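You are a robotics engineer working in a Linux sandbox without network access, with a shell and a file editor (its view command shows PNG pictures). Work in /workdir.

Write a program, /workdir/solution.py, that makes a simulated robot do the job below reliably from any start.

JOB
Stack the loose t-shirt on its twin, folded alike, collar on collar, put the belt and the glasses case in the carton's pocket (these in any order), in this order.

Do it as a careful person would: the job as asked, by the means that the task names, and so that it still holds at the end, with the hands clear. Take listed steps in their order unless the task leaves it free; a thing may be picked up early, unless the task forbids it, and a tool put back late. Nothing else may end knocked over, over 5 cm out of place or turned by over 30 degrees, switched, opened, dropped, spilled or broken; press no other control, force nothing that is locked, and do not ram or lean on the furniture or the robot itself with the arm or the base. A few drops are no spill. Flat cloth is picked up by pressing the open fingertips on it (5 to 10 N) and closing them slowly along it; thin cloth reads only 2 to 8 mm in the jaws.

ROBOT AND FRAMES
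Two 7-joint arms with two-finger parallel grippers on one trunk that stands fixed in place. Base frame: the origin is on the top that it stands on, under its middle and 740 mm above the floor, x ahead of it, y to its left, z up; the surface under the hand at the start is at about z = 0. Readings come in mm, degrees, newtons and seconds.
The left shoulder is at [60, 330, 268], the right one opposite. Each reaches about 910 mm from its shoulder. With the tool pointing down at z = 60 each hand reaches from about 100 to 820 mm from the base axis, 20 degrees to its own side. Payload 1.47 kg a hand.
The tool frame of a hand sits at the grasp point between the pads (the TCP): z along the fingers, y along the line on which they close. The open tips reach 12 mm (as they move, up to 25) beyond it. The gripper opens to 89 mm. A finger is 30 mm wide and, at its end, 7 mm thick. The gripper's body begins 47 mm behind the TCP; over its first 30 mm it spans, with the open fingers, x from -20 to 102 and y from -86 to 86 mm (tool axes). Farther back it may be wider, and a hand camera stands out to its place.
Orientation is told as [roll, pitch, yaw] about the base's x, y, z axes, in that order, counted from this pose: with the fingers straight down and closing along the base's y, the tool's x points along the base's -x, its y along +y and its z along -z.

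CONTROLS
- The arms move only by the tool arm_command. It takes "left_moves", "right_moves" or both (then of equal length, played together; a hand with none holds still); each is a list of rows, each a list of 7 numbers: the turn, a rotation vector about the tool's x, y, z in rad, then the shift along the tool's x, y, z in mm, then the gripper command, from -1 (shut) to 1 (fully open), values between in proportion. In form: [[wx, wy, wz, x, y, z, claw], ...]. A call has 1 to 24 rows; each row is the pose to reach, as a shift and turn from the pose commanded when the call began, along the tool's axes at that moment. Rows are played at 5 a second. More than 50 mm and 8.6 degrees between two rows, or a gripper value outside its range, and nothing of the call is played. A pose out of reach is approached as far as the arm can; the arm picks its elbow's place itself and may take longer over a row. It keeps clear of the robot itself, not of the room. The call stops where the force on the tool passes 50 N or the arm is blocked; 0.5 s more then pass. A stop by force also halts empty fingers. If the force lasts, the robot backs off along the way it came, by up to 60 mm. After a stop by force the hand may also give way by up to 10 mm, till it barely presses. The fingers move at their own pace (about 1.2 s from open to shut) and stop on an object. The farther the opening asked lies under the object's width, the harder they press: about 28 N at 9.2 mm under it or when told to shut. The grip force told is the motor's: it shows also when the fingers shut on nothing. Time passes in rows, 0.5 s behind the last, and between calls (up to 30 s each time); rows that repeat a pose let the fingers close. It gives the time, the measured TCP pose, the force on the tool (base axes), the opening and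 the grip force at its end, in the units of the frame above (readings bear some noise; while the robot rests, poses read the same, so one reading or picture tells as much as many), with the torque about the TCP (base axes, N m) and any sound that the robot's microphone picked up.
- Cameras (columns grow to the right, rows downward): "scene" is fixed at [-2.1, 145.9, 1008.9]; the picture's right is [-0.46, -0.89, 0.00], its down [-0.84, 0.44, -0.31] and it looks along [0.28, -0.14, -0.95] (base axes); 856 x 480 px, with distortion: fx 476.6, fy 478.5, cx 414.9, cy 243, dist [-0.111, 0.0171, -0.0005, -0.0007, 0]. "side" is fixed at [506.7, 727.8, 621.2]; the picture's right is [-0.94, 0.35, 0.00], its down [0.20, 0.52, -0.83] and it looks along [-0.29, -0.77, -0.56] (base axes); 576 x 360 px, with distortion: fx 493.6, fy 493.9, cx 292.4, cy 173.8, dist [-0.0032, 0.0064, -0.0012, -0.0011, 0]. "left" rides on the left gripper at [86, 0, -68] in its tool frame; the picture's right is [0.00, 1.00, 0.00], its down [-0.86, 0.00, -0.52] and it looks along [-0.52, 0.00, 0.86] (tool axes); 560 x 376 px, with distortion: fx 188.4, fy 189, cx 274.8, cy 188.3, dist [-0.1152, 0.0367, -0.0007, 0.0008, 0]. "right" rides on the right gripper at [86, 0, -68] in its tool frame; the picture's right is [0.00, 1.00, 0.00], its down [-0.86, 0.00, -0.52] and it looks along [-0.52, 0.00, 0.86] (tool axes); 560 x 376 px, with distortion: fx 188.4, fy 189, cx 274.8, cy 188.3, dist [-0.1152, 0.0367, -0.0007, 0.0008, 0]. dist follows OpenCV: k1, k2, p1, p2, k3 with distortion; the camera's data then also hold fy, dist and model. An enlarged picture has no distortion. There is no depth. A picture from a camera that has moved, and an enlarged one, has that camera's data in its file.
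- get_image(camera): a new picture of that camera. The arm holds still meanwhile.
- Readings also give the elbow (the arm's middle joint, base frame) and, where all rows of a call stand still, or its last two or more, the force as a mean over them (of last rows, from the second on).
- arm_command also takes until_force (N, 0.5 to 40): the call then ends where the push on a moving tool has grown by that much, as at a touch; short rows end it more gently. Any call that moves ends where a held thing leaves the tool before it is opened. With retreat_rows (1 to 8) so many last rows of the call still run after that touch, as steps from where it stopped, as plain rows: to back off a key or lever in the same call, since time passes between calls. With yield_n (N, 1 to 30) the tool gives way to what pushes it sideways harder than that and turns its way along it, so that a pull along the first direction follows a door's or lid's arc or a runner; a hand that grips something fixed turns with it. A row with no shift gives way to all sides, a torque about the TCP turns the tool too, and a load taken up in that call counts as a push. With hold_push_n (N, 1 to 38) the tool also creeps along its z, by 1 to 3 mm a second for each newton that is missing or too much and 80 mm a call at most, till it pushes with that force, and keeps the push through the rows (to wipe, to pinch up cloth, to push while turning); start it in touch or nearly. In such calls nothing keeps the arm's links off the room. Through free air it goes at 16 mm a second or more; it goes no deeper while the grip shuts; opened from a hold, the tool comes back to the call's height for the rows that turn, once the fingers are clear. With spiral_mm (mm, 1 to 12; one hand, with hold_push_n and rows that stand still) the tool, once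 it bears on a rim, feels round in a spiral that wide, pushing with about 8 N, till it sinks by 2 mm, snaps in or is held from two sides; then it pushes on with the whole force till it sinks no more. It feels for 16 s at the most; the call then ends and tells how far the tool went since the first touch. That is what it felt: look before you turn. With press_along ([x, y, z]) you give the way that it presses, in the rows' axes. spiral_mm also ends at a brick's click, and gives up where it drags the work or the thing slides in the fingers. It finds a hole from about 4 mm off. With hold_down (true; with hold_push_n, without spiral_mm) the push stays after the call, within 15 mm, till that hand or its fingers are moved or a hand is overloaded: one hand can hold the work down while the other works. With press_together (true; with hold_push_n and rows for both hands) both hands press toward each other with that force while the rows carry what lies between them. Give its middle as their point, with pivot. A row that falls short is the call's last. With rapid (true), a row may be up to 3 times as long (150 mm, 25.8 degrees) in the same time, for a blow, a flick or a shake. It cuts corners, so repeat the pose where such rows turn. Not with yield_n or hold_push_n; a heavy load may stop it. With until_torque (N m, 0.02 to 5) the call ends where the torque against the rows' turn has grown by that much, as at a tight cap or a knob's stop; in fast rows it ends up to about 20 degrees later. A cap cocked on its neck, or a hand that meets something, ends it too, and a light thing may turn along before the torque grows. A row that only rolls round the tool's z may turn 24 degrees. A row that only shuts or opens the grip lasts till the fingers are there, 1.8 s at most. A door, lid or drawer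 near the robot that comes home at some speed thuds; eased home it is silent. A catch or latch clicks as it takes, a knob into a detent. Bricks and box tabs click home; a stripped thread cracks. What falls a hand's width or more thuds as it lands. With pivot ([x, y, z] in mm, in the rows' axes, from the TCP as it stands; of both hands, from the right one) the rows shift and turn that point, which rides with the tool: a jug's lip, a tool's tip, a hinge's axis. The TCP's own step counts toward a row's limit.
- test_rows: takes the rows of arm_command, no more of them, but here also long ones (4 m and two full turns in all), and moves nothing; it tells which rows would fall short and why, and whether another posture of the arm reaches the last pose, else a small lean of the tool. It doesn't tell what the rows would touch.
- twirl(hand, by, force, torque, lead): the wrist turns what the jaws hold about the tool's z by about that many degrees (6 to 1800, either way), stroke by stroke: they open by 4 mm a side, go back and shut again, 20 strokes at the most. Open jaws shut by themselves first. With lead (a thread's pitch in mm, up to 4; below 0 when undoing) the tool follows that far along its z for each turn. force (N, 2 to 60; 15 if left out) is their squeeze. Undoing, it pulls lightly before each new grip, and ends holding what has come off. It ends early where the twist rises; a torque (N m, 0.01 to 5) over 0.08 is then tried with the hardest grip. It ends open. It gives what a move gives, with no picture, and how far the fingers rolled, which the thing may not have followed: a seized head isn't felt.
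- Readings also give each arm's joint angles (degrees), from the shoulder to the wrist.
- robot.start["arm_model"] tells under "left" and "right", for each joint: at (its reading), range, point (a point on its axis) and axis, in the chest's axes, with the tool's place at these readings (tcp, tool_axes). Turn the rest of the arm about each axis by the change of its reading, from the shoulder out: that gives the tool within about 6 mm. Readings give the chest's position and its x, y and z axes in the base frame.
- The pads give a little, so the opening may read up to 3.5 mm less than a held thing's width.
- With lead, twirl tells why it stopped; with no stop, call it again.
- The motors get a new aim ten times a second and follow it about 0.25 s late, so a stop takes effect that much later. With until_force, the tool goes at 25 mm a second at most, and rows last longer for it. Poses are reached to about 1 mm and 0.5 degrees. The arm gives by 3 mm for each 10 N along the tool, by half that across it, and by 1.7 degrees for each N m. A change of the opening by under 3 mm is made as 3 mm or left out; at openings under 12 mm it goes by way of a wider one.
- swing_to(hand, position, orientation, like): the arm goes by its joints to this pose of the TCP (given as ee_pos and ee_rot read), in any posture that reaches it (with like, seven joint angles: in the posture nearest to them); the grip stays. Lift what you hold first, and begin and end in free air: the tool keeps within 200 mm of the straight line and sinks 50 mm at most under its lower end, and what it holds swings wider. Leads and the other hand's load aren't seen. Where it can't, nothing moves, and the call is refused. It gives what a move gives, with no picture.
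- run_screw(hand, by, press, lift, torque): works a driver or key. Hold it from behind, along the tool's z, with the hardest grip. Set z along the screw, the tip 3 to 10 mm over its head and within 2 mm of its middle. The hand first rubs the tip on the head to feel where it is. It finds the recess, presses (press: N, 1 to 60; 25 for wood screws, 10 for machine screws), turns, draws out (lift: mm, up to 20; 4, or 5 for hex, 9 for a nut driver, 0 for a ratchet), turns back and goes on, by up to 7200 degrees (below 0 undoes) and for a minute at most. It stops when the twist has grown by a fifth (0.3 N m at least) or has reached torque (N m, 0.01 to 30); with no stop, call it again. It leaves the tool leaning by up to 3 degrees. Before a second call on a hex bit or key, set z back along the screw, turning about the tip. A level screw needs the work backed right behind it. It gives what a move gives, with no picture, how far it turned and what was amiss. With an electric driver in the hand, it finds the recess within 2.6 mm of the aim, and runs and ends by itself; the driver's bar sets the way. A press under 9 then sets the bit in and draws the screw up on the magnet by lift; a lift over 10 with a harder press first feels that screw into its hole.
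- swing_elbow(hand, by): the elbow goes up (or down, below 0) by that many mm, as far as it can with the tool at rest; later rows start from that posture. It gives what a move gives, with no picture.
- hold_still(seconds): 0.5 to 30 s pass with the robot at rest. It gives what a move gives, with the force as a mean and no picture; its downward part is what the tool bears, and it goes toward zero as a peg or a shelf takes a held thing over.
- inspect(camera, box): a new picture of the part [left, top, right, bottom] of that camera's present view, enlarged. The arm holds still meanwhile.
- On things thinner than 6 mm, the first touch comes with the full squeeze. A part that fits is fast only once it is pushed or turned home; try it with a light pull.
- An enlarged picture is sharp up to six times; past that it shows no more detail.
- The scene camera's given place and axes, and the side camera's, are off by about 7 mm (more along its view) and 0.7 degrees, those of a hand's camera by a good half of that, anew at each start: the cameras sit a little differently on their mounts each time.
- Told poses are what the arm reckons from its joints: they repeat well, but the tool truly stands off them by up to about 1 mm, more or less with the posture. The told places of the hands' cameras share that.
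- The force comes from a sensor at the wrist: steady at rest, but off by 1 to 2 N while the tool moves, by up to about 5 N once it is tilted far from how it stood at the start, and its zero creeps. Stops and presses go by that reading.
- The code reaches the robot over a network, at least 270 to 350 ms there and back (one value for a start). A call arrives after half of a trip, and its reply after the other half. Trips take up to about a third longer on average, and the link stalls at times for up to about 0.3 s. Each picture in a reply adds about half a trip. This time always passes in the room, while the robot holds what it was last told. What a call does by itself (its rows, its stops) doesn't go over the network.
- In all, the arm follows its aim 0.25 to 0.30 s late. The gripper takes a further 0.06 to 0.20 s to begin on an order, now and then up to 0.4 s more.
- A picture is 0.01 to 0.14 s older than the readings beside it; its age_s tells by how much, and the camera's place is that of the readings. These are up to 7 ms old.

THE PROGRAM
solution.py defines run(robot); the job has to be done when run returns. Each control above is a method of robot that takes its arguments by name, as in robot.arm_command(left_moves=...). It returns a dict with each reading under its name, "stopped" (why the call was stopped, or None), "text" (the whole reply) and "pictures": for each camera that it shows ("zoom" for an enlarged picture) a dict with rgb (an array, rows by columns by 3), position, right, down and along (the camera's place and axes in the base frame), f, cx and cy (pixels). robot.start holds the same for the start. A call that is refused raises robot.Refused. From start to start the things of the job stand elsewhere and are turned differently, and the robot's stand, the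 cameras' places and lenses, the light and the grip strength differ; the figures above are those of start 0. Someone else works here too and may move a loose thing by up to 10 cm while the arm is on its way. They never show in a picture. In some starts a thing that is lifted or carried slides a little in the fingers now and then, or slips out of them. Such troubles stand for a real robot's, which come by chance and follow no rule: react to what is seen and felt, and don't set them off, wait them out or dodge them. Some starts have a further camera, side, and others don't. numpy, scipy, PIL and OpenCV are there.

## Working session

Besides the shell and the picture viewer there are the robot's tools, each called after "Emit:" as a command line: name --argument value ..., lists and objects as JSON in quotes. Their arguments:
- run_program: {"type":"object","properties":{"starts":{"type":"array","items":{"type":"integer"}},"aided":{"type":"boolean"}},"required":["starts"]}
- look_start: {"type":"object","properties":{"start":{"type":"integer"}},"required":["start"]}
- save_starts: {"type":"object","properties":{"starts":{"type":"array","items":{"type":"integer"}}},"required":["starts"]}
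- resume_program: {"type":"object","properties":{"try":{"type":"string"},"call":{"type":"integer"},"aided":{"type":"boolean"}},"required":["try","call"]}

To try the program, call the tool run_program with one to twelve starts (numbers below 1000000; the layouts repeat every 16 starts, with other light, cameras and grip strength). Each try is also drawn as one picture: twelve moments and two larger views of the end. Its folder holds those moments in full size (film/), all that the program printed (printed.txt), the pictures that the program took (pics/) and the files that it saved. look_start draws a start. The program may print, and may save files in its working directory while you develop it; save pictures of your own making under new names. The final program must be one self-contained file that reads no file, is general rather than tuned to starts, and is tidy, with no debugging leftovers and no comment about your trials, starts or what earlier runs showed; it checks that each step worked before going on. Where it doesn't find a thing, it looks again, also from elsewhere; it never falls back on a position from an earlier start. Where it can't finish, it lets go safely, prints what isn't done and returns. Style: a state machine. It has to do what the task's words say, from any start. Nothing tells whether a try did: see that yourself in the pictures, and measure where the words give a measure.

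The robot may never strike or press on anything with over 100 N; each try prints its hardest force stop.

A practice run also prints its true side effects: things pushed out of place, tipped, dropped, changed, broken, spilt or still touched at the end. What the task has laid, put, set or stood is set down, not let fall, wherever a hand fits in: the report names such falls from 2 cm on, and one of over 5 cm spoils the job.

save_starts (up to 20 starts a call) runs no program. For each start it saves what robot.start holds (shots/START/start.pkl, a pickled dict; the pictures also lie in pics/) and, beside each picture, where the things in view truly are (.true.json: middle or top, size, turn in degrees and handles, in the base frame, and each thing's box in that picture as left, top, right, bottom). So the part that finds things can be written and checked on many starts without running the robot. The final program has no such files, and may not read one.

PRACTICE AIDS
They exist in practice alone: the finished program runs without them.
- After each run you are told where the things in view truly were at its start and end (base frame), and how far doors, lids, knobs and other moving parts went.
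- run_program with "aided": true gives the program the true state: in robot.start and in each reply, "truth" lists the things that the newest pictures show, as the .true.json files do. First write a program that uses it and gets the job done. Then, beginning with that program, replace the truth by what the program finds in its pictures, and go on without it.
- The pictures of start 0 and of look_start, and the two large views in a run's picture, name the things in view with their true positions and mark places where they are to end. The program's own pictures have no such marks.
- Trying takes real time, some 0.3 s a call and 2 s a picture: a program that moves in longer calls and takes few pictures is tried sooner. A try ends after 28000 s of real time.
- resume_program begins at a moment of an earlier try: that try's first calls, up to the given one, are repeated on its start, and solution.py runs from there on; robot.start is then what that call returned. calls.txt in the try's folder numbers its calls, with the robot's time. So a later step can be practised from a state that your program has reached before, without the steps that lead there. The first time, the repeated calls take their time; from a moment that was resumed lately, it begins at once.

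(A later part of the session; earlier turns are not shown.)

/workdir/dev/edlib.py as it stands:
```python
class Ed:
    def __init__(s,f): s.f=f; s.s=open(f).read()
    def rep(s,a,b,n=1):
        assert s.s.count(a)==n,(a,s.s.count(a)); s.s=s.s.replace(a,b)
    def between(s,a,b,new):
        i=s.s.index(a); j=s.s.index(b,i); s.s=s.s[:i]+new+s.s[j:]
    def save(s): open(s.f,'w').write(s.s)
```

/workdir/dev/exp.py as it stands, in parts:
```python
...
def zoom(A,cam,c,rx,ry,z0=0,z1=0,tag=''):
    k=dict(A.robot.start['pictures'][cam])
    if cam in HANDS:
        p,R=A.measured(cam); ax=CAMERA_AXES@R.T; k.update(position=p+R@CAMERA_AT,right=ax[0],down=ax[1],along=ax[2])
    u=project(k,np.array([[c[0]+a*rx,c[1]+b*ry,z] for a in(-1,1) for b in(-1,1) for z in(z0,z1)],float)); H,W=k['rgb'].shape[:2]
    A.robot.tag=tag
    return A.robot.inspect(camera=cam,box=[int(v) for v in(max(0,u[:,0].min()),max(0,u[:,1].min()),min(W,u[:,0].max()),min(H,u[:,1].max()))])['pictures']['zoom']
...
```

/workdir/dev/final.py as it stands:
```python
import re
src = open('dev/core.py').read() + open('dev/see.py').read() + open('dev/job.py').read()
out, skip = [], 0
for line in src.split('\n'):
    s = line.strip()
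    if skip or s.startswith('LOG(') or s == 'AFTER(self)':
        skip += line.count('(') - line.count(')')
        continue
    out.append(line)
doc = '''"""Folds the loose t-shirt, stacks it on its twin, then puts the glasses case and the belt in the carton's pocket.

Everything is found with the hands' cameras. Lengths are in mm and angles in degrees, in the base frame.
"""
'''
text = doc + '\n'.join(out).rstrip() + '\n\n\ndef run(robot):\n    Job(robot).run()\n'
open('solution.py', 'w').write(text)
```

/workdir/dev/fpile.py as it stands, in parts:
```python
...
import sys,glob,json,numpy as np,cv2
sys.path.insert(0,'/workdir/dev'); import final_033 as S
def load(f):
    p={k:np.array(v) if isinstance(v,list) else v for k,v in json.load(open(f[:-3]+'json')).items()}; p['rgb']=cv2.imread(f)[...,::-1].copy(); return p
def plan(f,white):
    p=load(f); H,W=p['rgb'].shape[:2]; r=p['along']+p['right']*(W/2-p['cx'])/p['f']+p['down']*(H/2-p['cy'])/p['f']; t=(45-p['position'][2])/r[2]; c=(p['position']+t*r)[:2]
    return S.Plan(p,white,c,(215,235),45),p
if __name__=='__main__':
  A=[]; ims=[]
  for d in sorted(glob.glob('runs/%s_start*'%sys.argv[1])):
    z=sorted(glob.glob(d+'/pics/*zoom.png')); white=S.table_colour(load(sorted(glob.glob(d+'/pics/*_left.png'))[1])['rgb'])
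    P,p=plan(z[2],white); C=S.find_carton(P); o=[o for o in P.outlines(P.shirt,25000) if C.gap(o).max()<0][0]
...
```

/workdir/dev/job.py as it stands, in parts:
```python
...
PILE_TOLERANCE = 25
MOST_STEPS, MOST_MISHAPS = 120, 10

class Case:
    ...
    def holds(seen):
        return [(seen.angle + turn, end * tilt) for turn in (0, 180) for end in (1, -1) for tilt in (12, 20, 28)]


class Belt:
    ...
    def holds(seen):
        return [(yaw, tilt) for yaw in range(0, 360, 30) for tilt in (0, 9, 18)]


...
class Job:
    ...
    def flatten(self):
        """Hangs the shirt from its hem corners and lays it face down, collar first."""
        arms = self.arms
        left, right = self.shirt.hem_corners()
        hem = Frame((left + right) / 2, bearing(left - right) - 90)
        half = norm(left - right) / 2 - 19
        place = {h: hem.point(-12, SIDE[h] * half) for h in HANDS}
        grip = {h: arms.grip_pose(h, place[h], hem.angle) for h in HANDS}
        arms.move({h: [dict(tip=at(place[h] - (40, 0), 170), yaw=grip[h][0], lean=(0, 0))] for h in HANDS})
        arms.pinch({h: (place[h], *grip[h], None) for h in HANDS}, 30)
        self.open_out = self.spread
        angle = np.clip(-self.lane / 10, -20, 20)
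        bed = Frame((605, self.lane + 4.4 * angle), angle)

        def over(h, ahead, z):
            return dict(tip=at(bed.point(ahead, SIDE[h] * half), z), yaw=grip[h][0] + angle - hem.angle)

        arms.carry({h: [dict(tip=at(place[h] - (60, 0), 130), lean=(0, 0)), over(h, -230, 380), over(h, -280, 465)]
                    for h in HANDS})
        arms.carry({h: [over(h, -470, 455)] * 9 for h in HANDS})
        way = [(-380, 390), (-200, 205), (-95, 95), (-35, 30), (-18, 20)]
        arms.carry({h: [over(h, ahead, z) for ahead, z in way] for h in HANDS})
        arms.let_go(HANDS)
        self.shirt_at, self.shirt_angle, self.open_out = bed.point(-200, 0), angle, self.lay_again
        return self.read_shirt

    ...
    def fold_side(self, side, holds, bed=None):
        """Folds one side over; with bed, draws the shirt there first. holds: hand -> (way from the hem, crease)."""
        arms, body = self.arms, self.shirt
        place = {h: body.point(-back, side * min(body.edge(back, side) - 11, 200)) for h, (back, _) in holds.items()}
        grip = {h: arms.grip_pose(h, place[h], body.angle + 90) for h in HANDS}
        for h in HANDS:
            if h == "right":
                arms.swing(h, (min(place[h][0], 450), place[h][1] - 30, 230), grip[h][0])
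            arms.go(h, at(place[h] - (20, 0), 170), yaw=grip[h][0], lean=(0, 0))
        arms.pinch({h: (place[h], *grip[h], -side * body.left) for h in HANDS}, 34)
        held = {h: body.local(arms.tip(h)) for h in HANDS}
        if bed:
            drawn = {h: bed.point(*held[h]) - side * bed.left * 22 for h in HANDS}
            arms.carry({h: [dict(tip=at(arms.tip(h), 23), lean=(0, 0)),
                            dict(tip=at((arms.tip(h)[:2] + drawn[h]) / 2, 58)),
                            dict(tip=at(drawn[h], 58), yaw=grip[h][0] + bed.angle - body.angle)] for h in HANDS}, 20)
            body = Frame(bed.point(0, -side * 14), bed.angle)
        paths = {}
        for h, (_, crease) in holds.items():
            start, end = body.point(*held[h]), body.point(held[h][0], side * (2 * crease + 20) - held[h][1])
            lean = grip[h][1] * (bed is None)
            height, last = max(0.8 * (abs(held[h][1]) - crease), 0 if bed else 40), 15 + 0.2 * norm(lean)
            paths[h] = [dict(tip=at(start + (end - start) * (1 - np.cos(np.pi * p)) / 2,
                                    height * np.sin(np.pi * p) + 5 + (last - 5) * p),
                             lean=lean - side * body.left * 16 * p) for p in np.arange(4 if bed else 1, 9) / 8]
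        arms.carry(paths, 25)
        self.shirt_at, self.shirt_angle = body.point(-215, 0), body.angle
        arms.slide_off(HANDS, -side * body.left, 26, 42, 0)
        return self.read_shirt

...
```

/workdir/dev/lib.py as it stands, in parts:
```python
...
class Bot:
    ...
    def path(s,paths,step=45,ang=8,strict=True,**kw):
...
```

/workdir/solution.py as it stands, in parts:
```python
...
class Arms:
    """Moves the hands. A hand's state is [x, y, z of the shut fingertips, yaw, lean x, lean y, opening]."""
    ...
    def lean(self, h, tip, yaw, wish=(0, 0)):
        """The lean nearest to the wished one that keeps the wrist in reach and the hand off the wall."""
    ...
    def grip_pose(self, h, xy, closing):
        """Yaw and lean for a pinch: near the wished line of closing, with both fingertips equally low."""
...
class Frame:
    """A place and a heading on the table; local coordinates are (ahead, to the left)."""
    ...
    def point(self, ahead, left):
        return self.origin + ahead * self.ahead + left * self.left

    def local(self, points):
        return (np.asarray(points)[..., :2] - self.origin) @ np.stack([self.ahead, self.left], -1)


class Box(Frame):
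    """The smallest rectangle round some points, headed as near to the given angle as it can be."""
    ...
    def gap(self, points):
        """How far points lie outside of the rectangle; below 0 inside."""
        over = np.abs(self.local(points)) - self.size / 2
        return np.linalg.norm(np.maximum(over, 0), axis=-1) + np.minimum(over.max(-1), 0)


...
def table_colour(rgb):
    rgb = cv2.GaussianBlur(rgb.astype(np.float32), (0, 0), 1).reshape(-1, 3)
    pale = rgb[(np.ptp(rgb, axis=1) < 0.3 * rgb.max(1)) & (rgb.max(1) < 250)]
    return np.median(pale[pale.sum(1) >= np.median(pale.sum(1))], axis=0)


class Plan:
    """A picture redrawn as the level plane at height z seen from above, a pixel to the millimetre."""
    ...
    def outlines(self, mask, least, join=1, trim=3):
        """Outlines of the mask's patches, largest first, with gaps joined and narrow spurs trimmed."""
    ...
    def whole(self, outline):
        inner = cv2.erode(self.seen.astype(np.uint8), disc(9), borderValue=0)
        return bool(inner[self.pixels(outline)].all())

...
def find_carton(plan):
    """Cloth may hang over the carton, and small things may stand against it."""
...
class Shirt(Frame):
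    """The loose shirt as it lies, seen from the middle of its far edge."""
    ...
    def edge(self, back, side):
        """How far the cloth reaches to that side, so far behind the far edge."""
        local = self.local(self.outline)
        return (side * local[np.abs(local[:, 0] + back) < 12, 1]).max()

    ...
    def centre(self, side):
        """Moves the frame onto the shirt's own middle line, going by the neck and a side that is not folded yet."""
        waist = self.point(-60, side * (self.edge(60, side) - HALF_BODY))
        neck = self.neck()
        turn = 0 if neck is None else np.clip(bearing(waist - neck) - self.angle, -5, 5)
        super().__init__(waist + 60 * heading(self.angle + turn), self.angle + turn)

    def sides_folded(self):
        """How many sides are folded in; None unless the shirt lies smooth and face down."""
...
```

View /tmp/b.png

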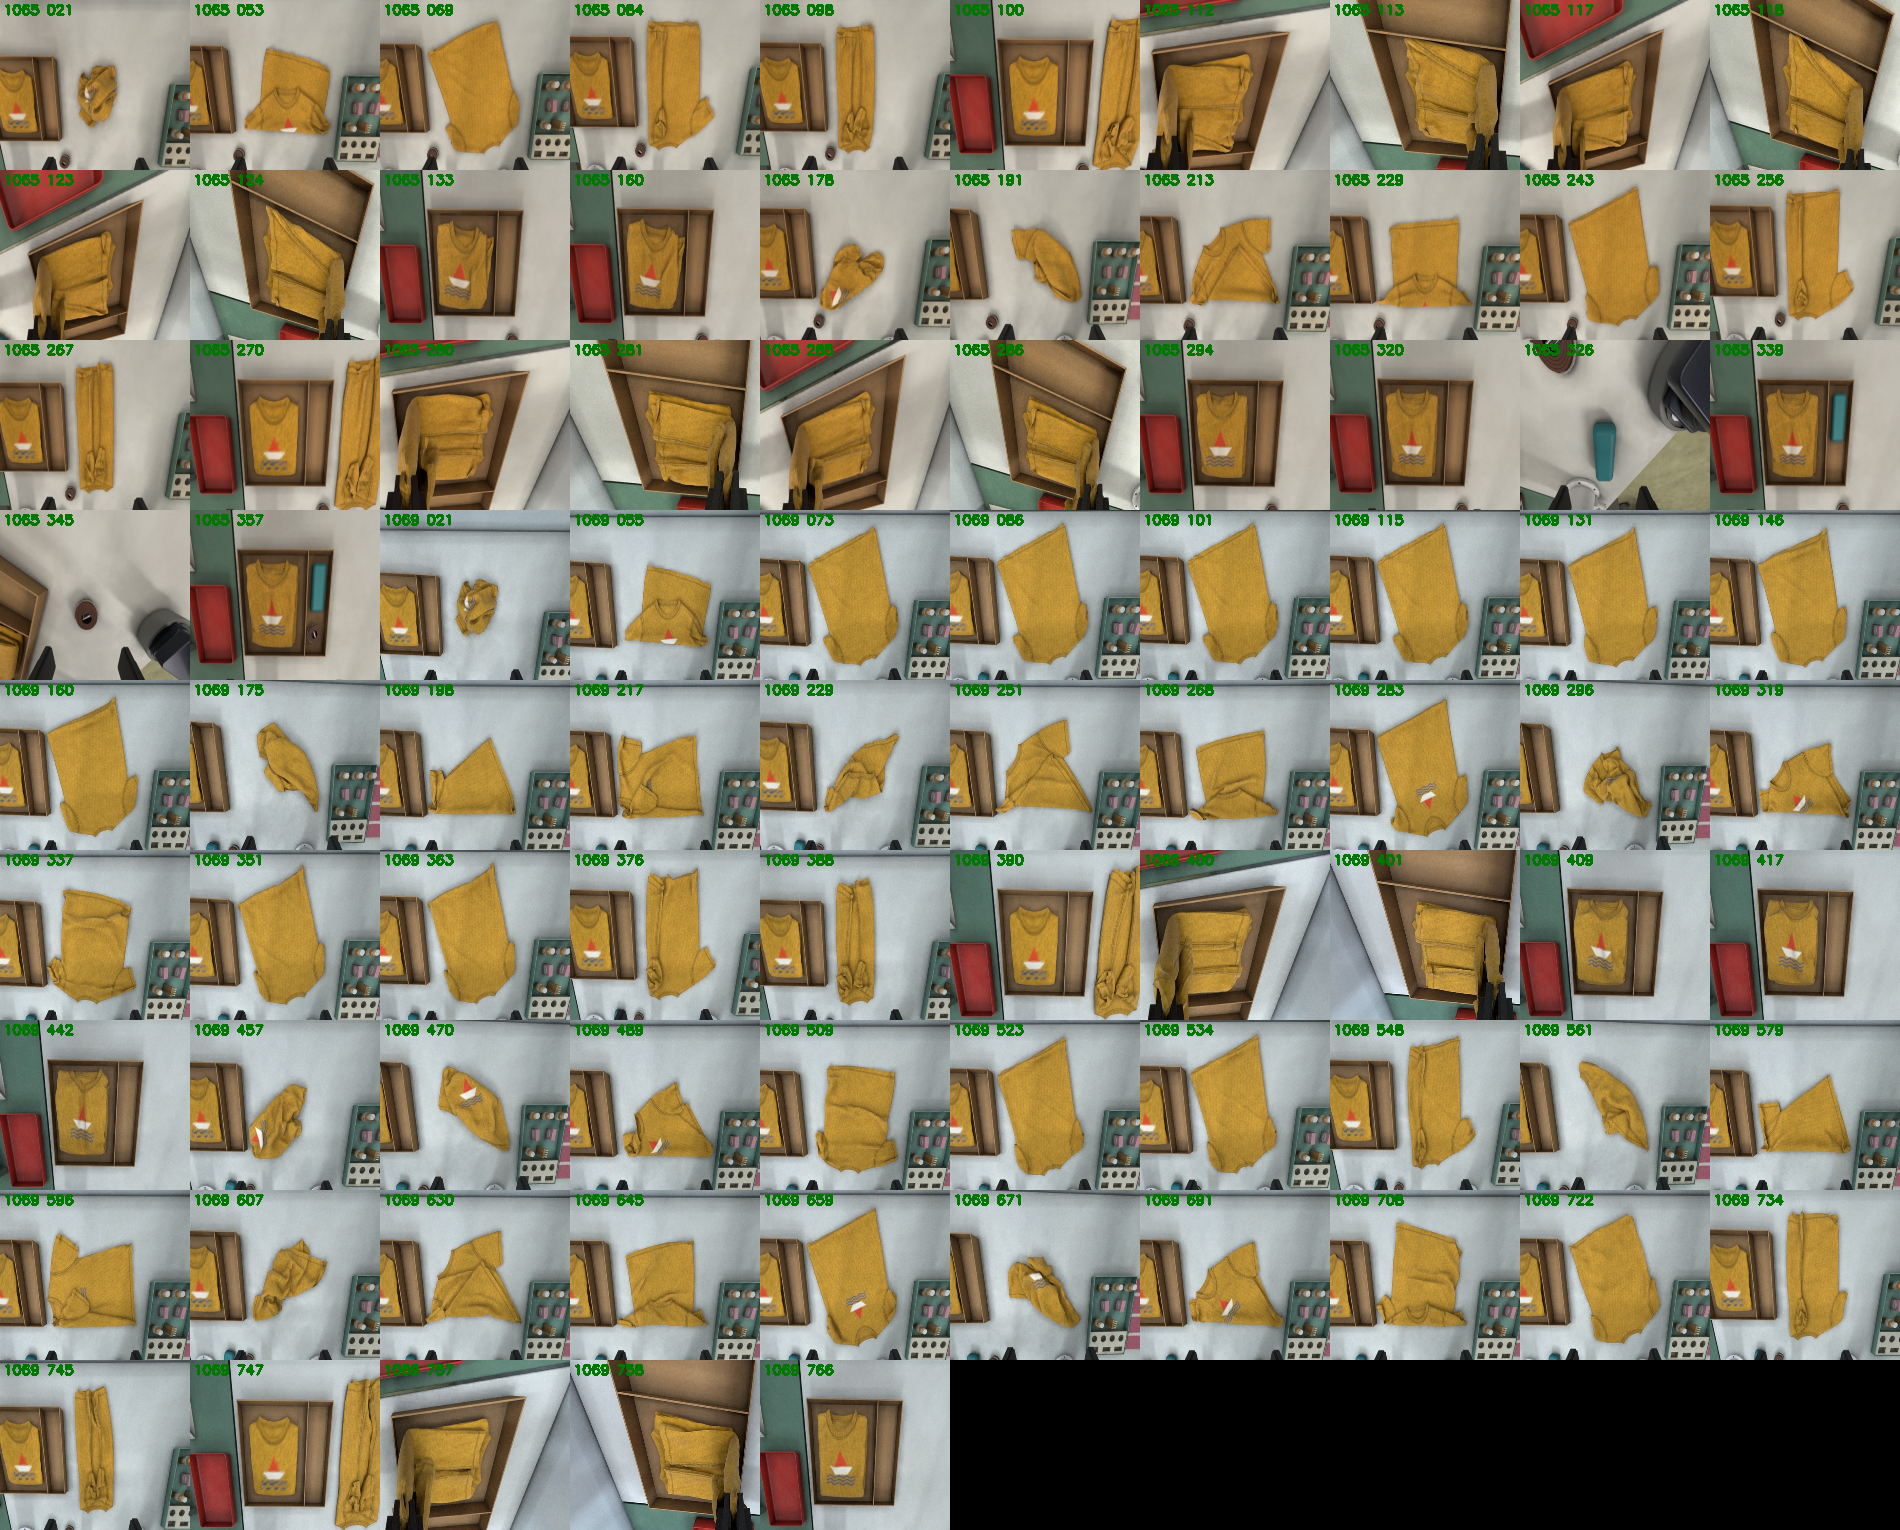

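View /tmp/c.png

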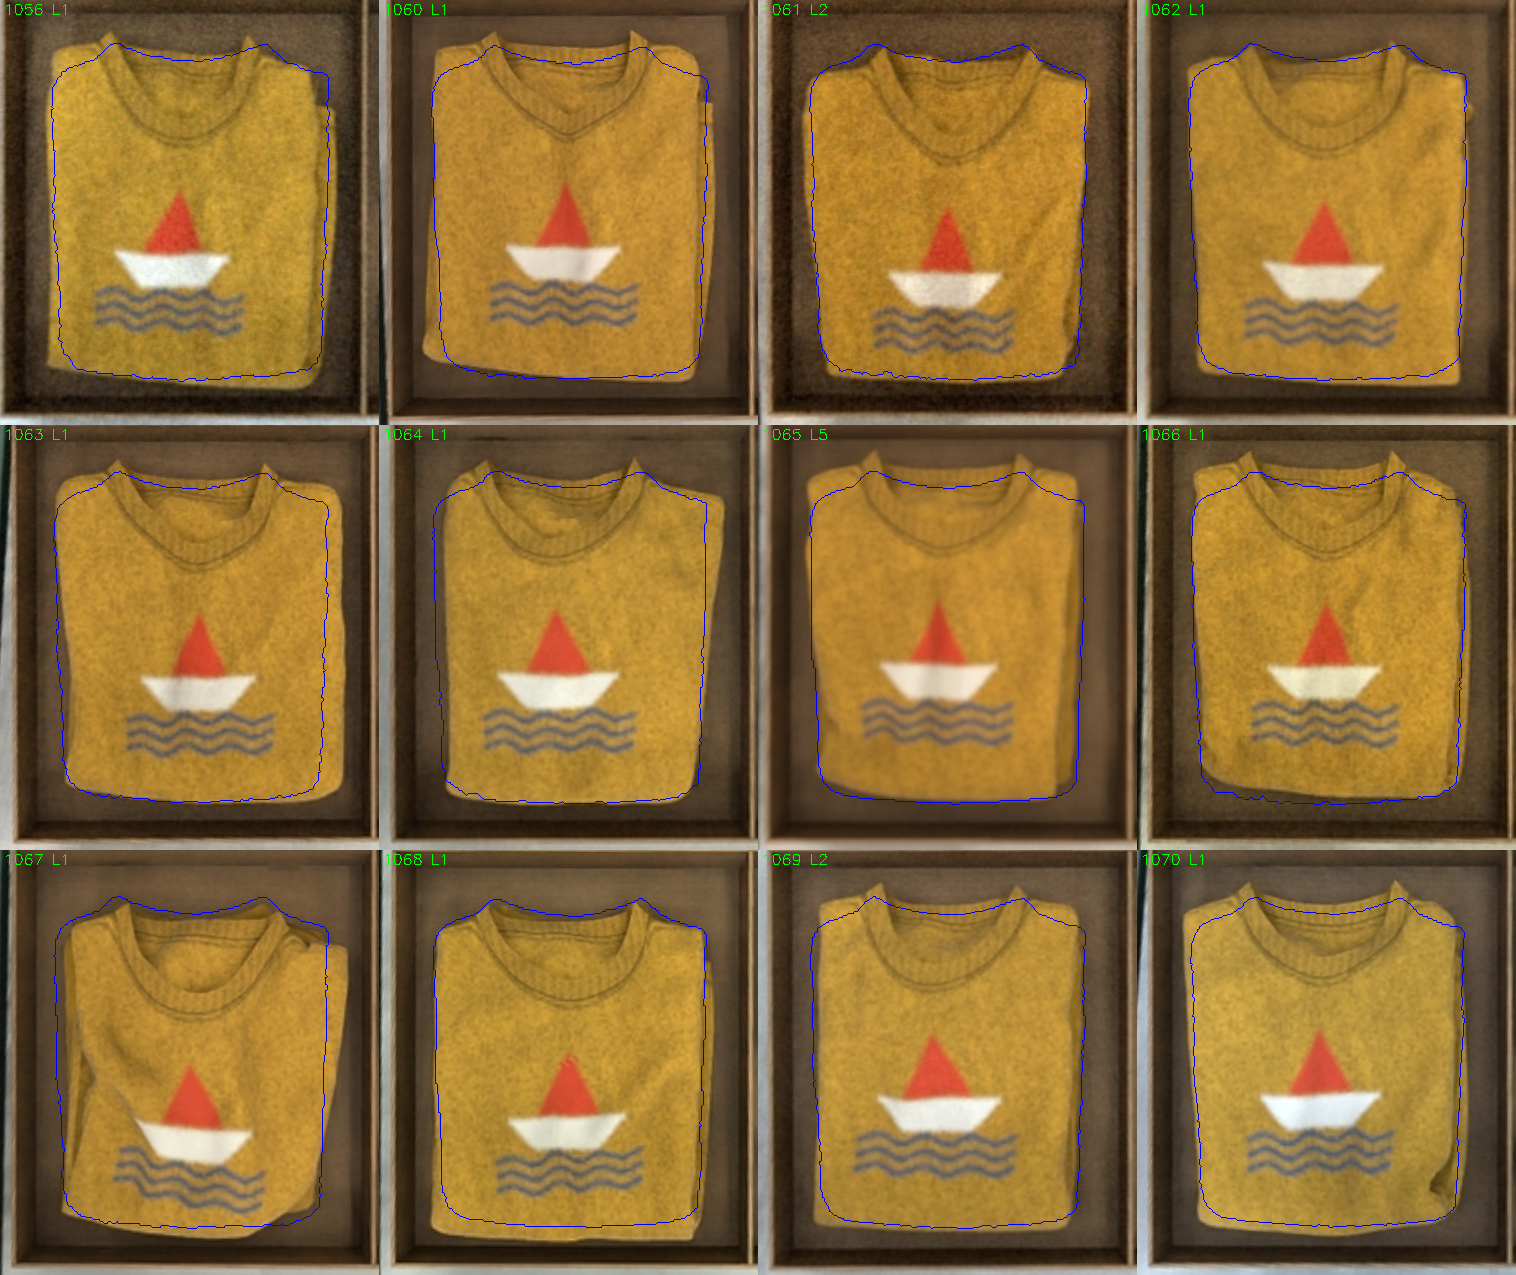

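```bash
cd /workdir && cat > dev/clear.py <<'EOF'
import sys,glob,json,pickle,numpy as np,cv2
sys.path.insert(0,'/workdir/dev'); sys.path.insert(0,'/workdir')
from fpile import load, plan
import solution as S
from multiprocessing import Pool
class R: Refused=KeyError
def one(d):
    n=int(d.split('start')[1]); r=R(); r.start=pickle.load(open(f'shots/{n%16}/start.pkl','rb')); arms=S.Arms(r)
    z=sorted(glob.glob(d+'/pics/*zoom.png')); white=S.table_colour(load(sorted(glob.glob(d+'/pics/*_left.png'))[1])['rgb'])
    C=S.find_carton(plan(z[2],white)[0]); out=[]
    if C.origin[1]>260: return out
    for f in (z[4:] if n==1069 else z[5:6]):
        p=load(f)
        if p['position'][2]<400: continue
        H,W=p['rgb'].shape[:2]; v=p['along']+p['right']*(W/2-p['cx'])/p['f']+p['down']*(H/2-p['cy'])/p['f']; t=(4-p['position'][2])/v[2]; c=(p['position']+t*v)[:2]
        P=S.Plan(p,white,c,(290,320),4); O=[o for o in P.outlines(P.shirt,100000) if P.whole(o)]
        if not O: continue
        sh=S.Shirt(P,O[0],17)
        if sh.sides_folded()!=0: continue
        sh.centre(1); place=sh.point(-20,min(sh.edge(20,1)-11,200)); yaw,lean=arms.grip_pose('left',place,sh.angle+90)
        sl=sh.point(-(sh.length-92),min(sh.edge(sh.length-92,1)-11,200))
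        out.append((round(float(C.gap(place))),n,n%16,f.split('/')[-1][:3],place.round().tolist(),C.local(place).round().tolist(),round(sh.angle),round(yaw),lean.round().tolist(),round(float(C.gap(sl)))))
    return out
if __name__=='__main__':
    D=[d for k in('033','034','035','038','039','040') for d in sorted(glob.glob('runs/%s_start*'%k))]
    A=sorted(sum(Pool(8).map(one,D),[]))
    for a in A[:34]: print(*a)
    print(len(A))
EOF
timeout 200 python3 dev/clear.py; sed -n 55,80p runs/040_start1069/calls.txt | tr '\n' ';'
```

```text
26 1069 13 523 [561.0, 37.0] [142.0, -188.0] 14 194 [-0.0, -0.0] 99
26 1069 13 534 [560.0, 37.0] [142.0, -188.0] 14 194 [-0.0, -0.0] 100
27 1069 13 160 [554.0, 36.0] [135.0, -189.0] 15 195 [-0.0, -0.0] 102
30 1069 13 131 [555.0, 33.0] [137.0, -192.0] 15 195 [-0.0, -0.0] 105
30 1069 13 146 [553.0, 33.0] [134.0, -192.0] 15 195 [-0.0, -0.0] 102
30 1069 13 363 [557.0, 33.0] [138.0, -192.0] 16 196 [-0.0, -0.0] 116
31 1069 13 086 [548.0, 32.0] [129.0, -193.0] 18 198 [-0.0, -0.0] 124
31 1069 13 101 [548.0, 32.0] [129.0, -193.0] 18 198 [-0.0, -0.0] 124
31 1069 13 115 [548.0, 32.0] [130.0, -193.0] 18 198 [-0.0, -0.0] 124
32 1069 13 073 [548.0, 32.0] [129.0, -193.0] 18 198 [-0.0, -0.0] 124
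32 1069 13 351 [553.0, 31.0] [134.0, -194.0] 16 196 [-0.0, -0.0] 116
35 1013 5 069 [543.0, 24.0] [116.0, -197.0] 18 198 [-0.0, -0.0] 136
35 1046 6 068 [546.0, 30.0] [107.0, -198.0] 20 200 [-0.0, -0.0] 123
35 1053 13 073 [542.0, 19.0] [128.0, -197.0] 19 199 [-0.0, -0.0] 126
36 1037 13 072 [540.0, 23.0] [121.0, -198.0] 21 201 [-0.0, -0.0] 140
37 1040 0 070 [545.0, 32.0] [95.0, -199.0] 19 199 [-0.0, -0.0] 128
37 1044 4 068 [547.0, 26.0] [95.0, -200.0] 19 199 [-0.0, -0.0] 146
38 1036 12 070 [548.0, 28.0] [33.0, -202.0] 19 199 [-0.0, -0.0] 181
38 1061 5 069 [539.0, 22.0] [108.0, -200.0] 22 202 [-0.0, -0.0] 142
39 1008 0 069 [540.0, 23.0] [91.0, -206.0] 22 202 [-0.0, -0.0] 141
40 1001 9 070 [558.0, 25.0] [120.0, -209.0] 19 199 [-0.0, -0.0] 133
40 1017 9 070 [554.0, 26.0] [118.0, -204.0] 18 198 [-0.0, -0.0] 123
40 1043 3 072 [554.0, 30.0] [96.0, -204.0] 19 199 [-0.0, -0.0] 151
40 1059 3 073 [546.0, 29.0] [96.0, -202.0] 18 198 [-0.0, -0.0] 141
41 1004 12 069 [544.0, 26.0] [31.0, -205.0] 22 202 [-0.0, -0.0] 188
41 1005 13 073 [545.0, 18.0] [121.0, -201.0] 21 201 [-0.0, -0.0] 134
41 1021 13 073 [545.0, 18.0] [132.0, -200.0] 17 197 [-0.0, -0.0] 132
41 1029 5 068 [539.0, 12.0] [109.0, -203.0] 21 201 [-0.0, -0.0] 146
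41 1062 6 068 [538.0, 19.0] [95.0, -204.0] 21 201 [-0.0, -0.0] 140
42 1023 15 070 [551.0, 26.0] [121.0, -201.0] 18 198 [-0.0, -0.0] 139
42 1042 2 070 [546.0, 35.0] [113.0, -203.0] 18 198 [-0.0, -0.0] 130
42 1056 0 069 [535.0, 26.0] [87.0, -205.0] 22 202 [-0.0, -0.0] 140
42 1056 0 069 [536.0, 26.0] [87.0, -204.0] 22 202 [-0.0, -0.0] 136
43 1055 15 069 [546.0, 26.0] [123.0, -203.0] 17 197 [-0.0, -0.0] 141
61
55 141.6 s arm_command;56 143.7 s swing_to;57 144.9 s arm_command;58 146.7 s arm_command;59 148.9 s arm_command;60 150.4 s arm_command;61 152.8 s swing_to;62 154.5 s arm_command;63 156.8 s swing_to;64 160.8 s arm_command;65 161.2 s inspect;66 164.1 s swing_to;67 166.6 s arm_command;68 168.7 s swing_to;69 170.0 s arm_command;70 171.7 s arm_command;71 173.9 s arm_command;72 176.2 s arm_command;73 179.4 s swing_to;74 181.1 s arm_command;75 184.0 s swing_to;76 188.6 s arm_command;77 189.0 s inspect;78 192.6 s swing_to;79 195.1 s arm_command;80 197.9 s swing_to;
```

```bash
cd /workdir && cp dev/job.py dev/job_040.py && python3 - <<'EOF'
import sys; sys.path.insert(0,'dev')
from edlib import Ed
e=Ed('dev/job.py')
e.rep("MOST_STEPS, MOST_MISHAPS = 120, 10","FINGER_ROOM = 36\nMOST_STEPS, MOST_MISHAPS = 180, 10")
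e.rep("angle = np.clip(-self.lane / 10, -20, 20)","angle = np.clip(-self.lane / 11, -18, 18)")
e.rep("self.lane + 4.4 * angle","self.lane + 4.2 * angle")
e.rep("""for h, (back, _) in holds.items()}
""","""for h, (back, _) in holds.items()}
        for point in place.values():
            point -= side * body.left * np.clip(FINGER_ROOM - self.carton.gap(point), 0, 15)
""")
e.save()
EOF
python3 dev/final.py; python3 - <<'EOF'
import solution as S, numpy as np
C=S.Box(np.array([(425+a*140.5,225+b*162) for a in(-1,1) for b in(-1,1)],float)); body=S.Frame((605,-112),18); side=1
place={'left':body.point(-20,160),'right':body.point(-340,200)}; print({h:C.gap(p) for h,p in place.items()})
for point in place.values():
    point -= side*body.left*np.clip(S.FINGER_ROOM-C.gap(point),0,15)
print({h:C.gap(p) for h,p in place.items()}, body.origin)
EOF
awk 'length>120' solution.py; diff solution.py dev/final_040.py; cp solution.py dev/final_041.py
```

```text
{'left': np.float64(29.011297280274363), 'right': np.float64(110.70266640747164)}
{'left': np.float64(35.657948542319104), 'right': np.float64(110.70266640747164)} [ 605. -112.]
464,465c464
< FINGER_ROOM = 36
< MOST_STEPS, MOST_MISHAPS = 180, 10
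---
> MOST_STEPS, MOST_MISHAPS = 120, 10
821,822c820,821
<         angle = np.clip(-self.lane / 11, -18, 18)
<         bed = Frame((605, self.lane + 4.2 * angle), angle)
---
>         angle = np.clip(-self.lane / 10, -20, 20)
>         bed = Frame((605, self.lane + 4.4 * angle), angle)
842,843d840
<         for point in place.values():
<             point -= side * body.left * np.clip(FINGER_ROOM - self.carton.gap(point), 0, 15)
```

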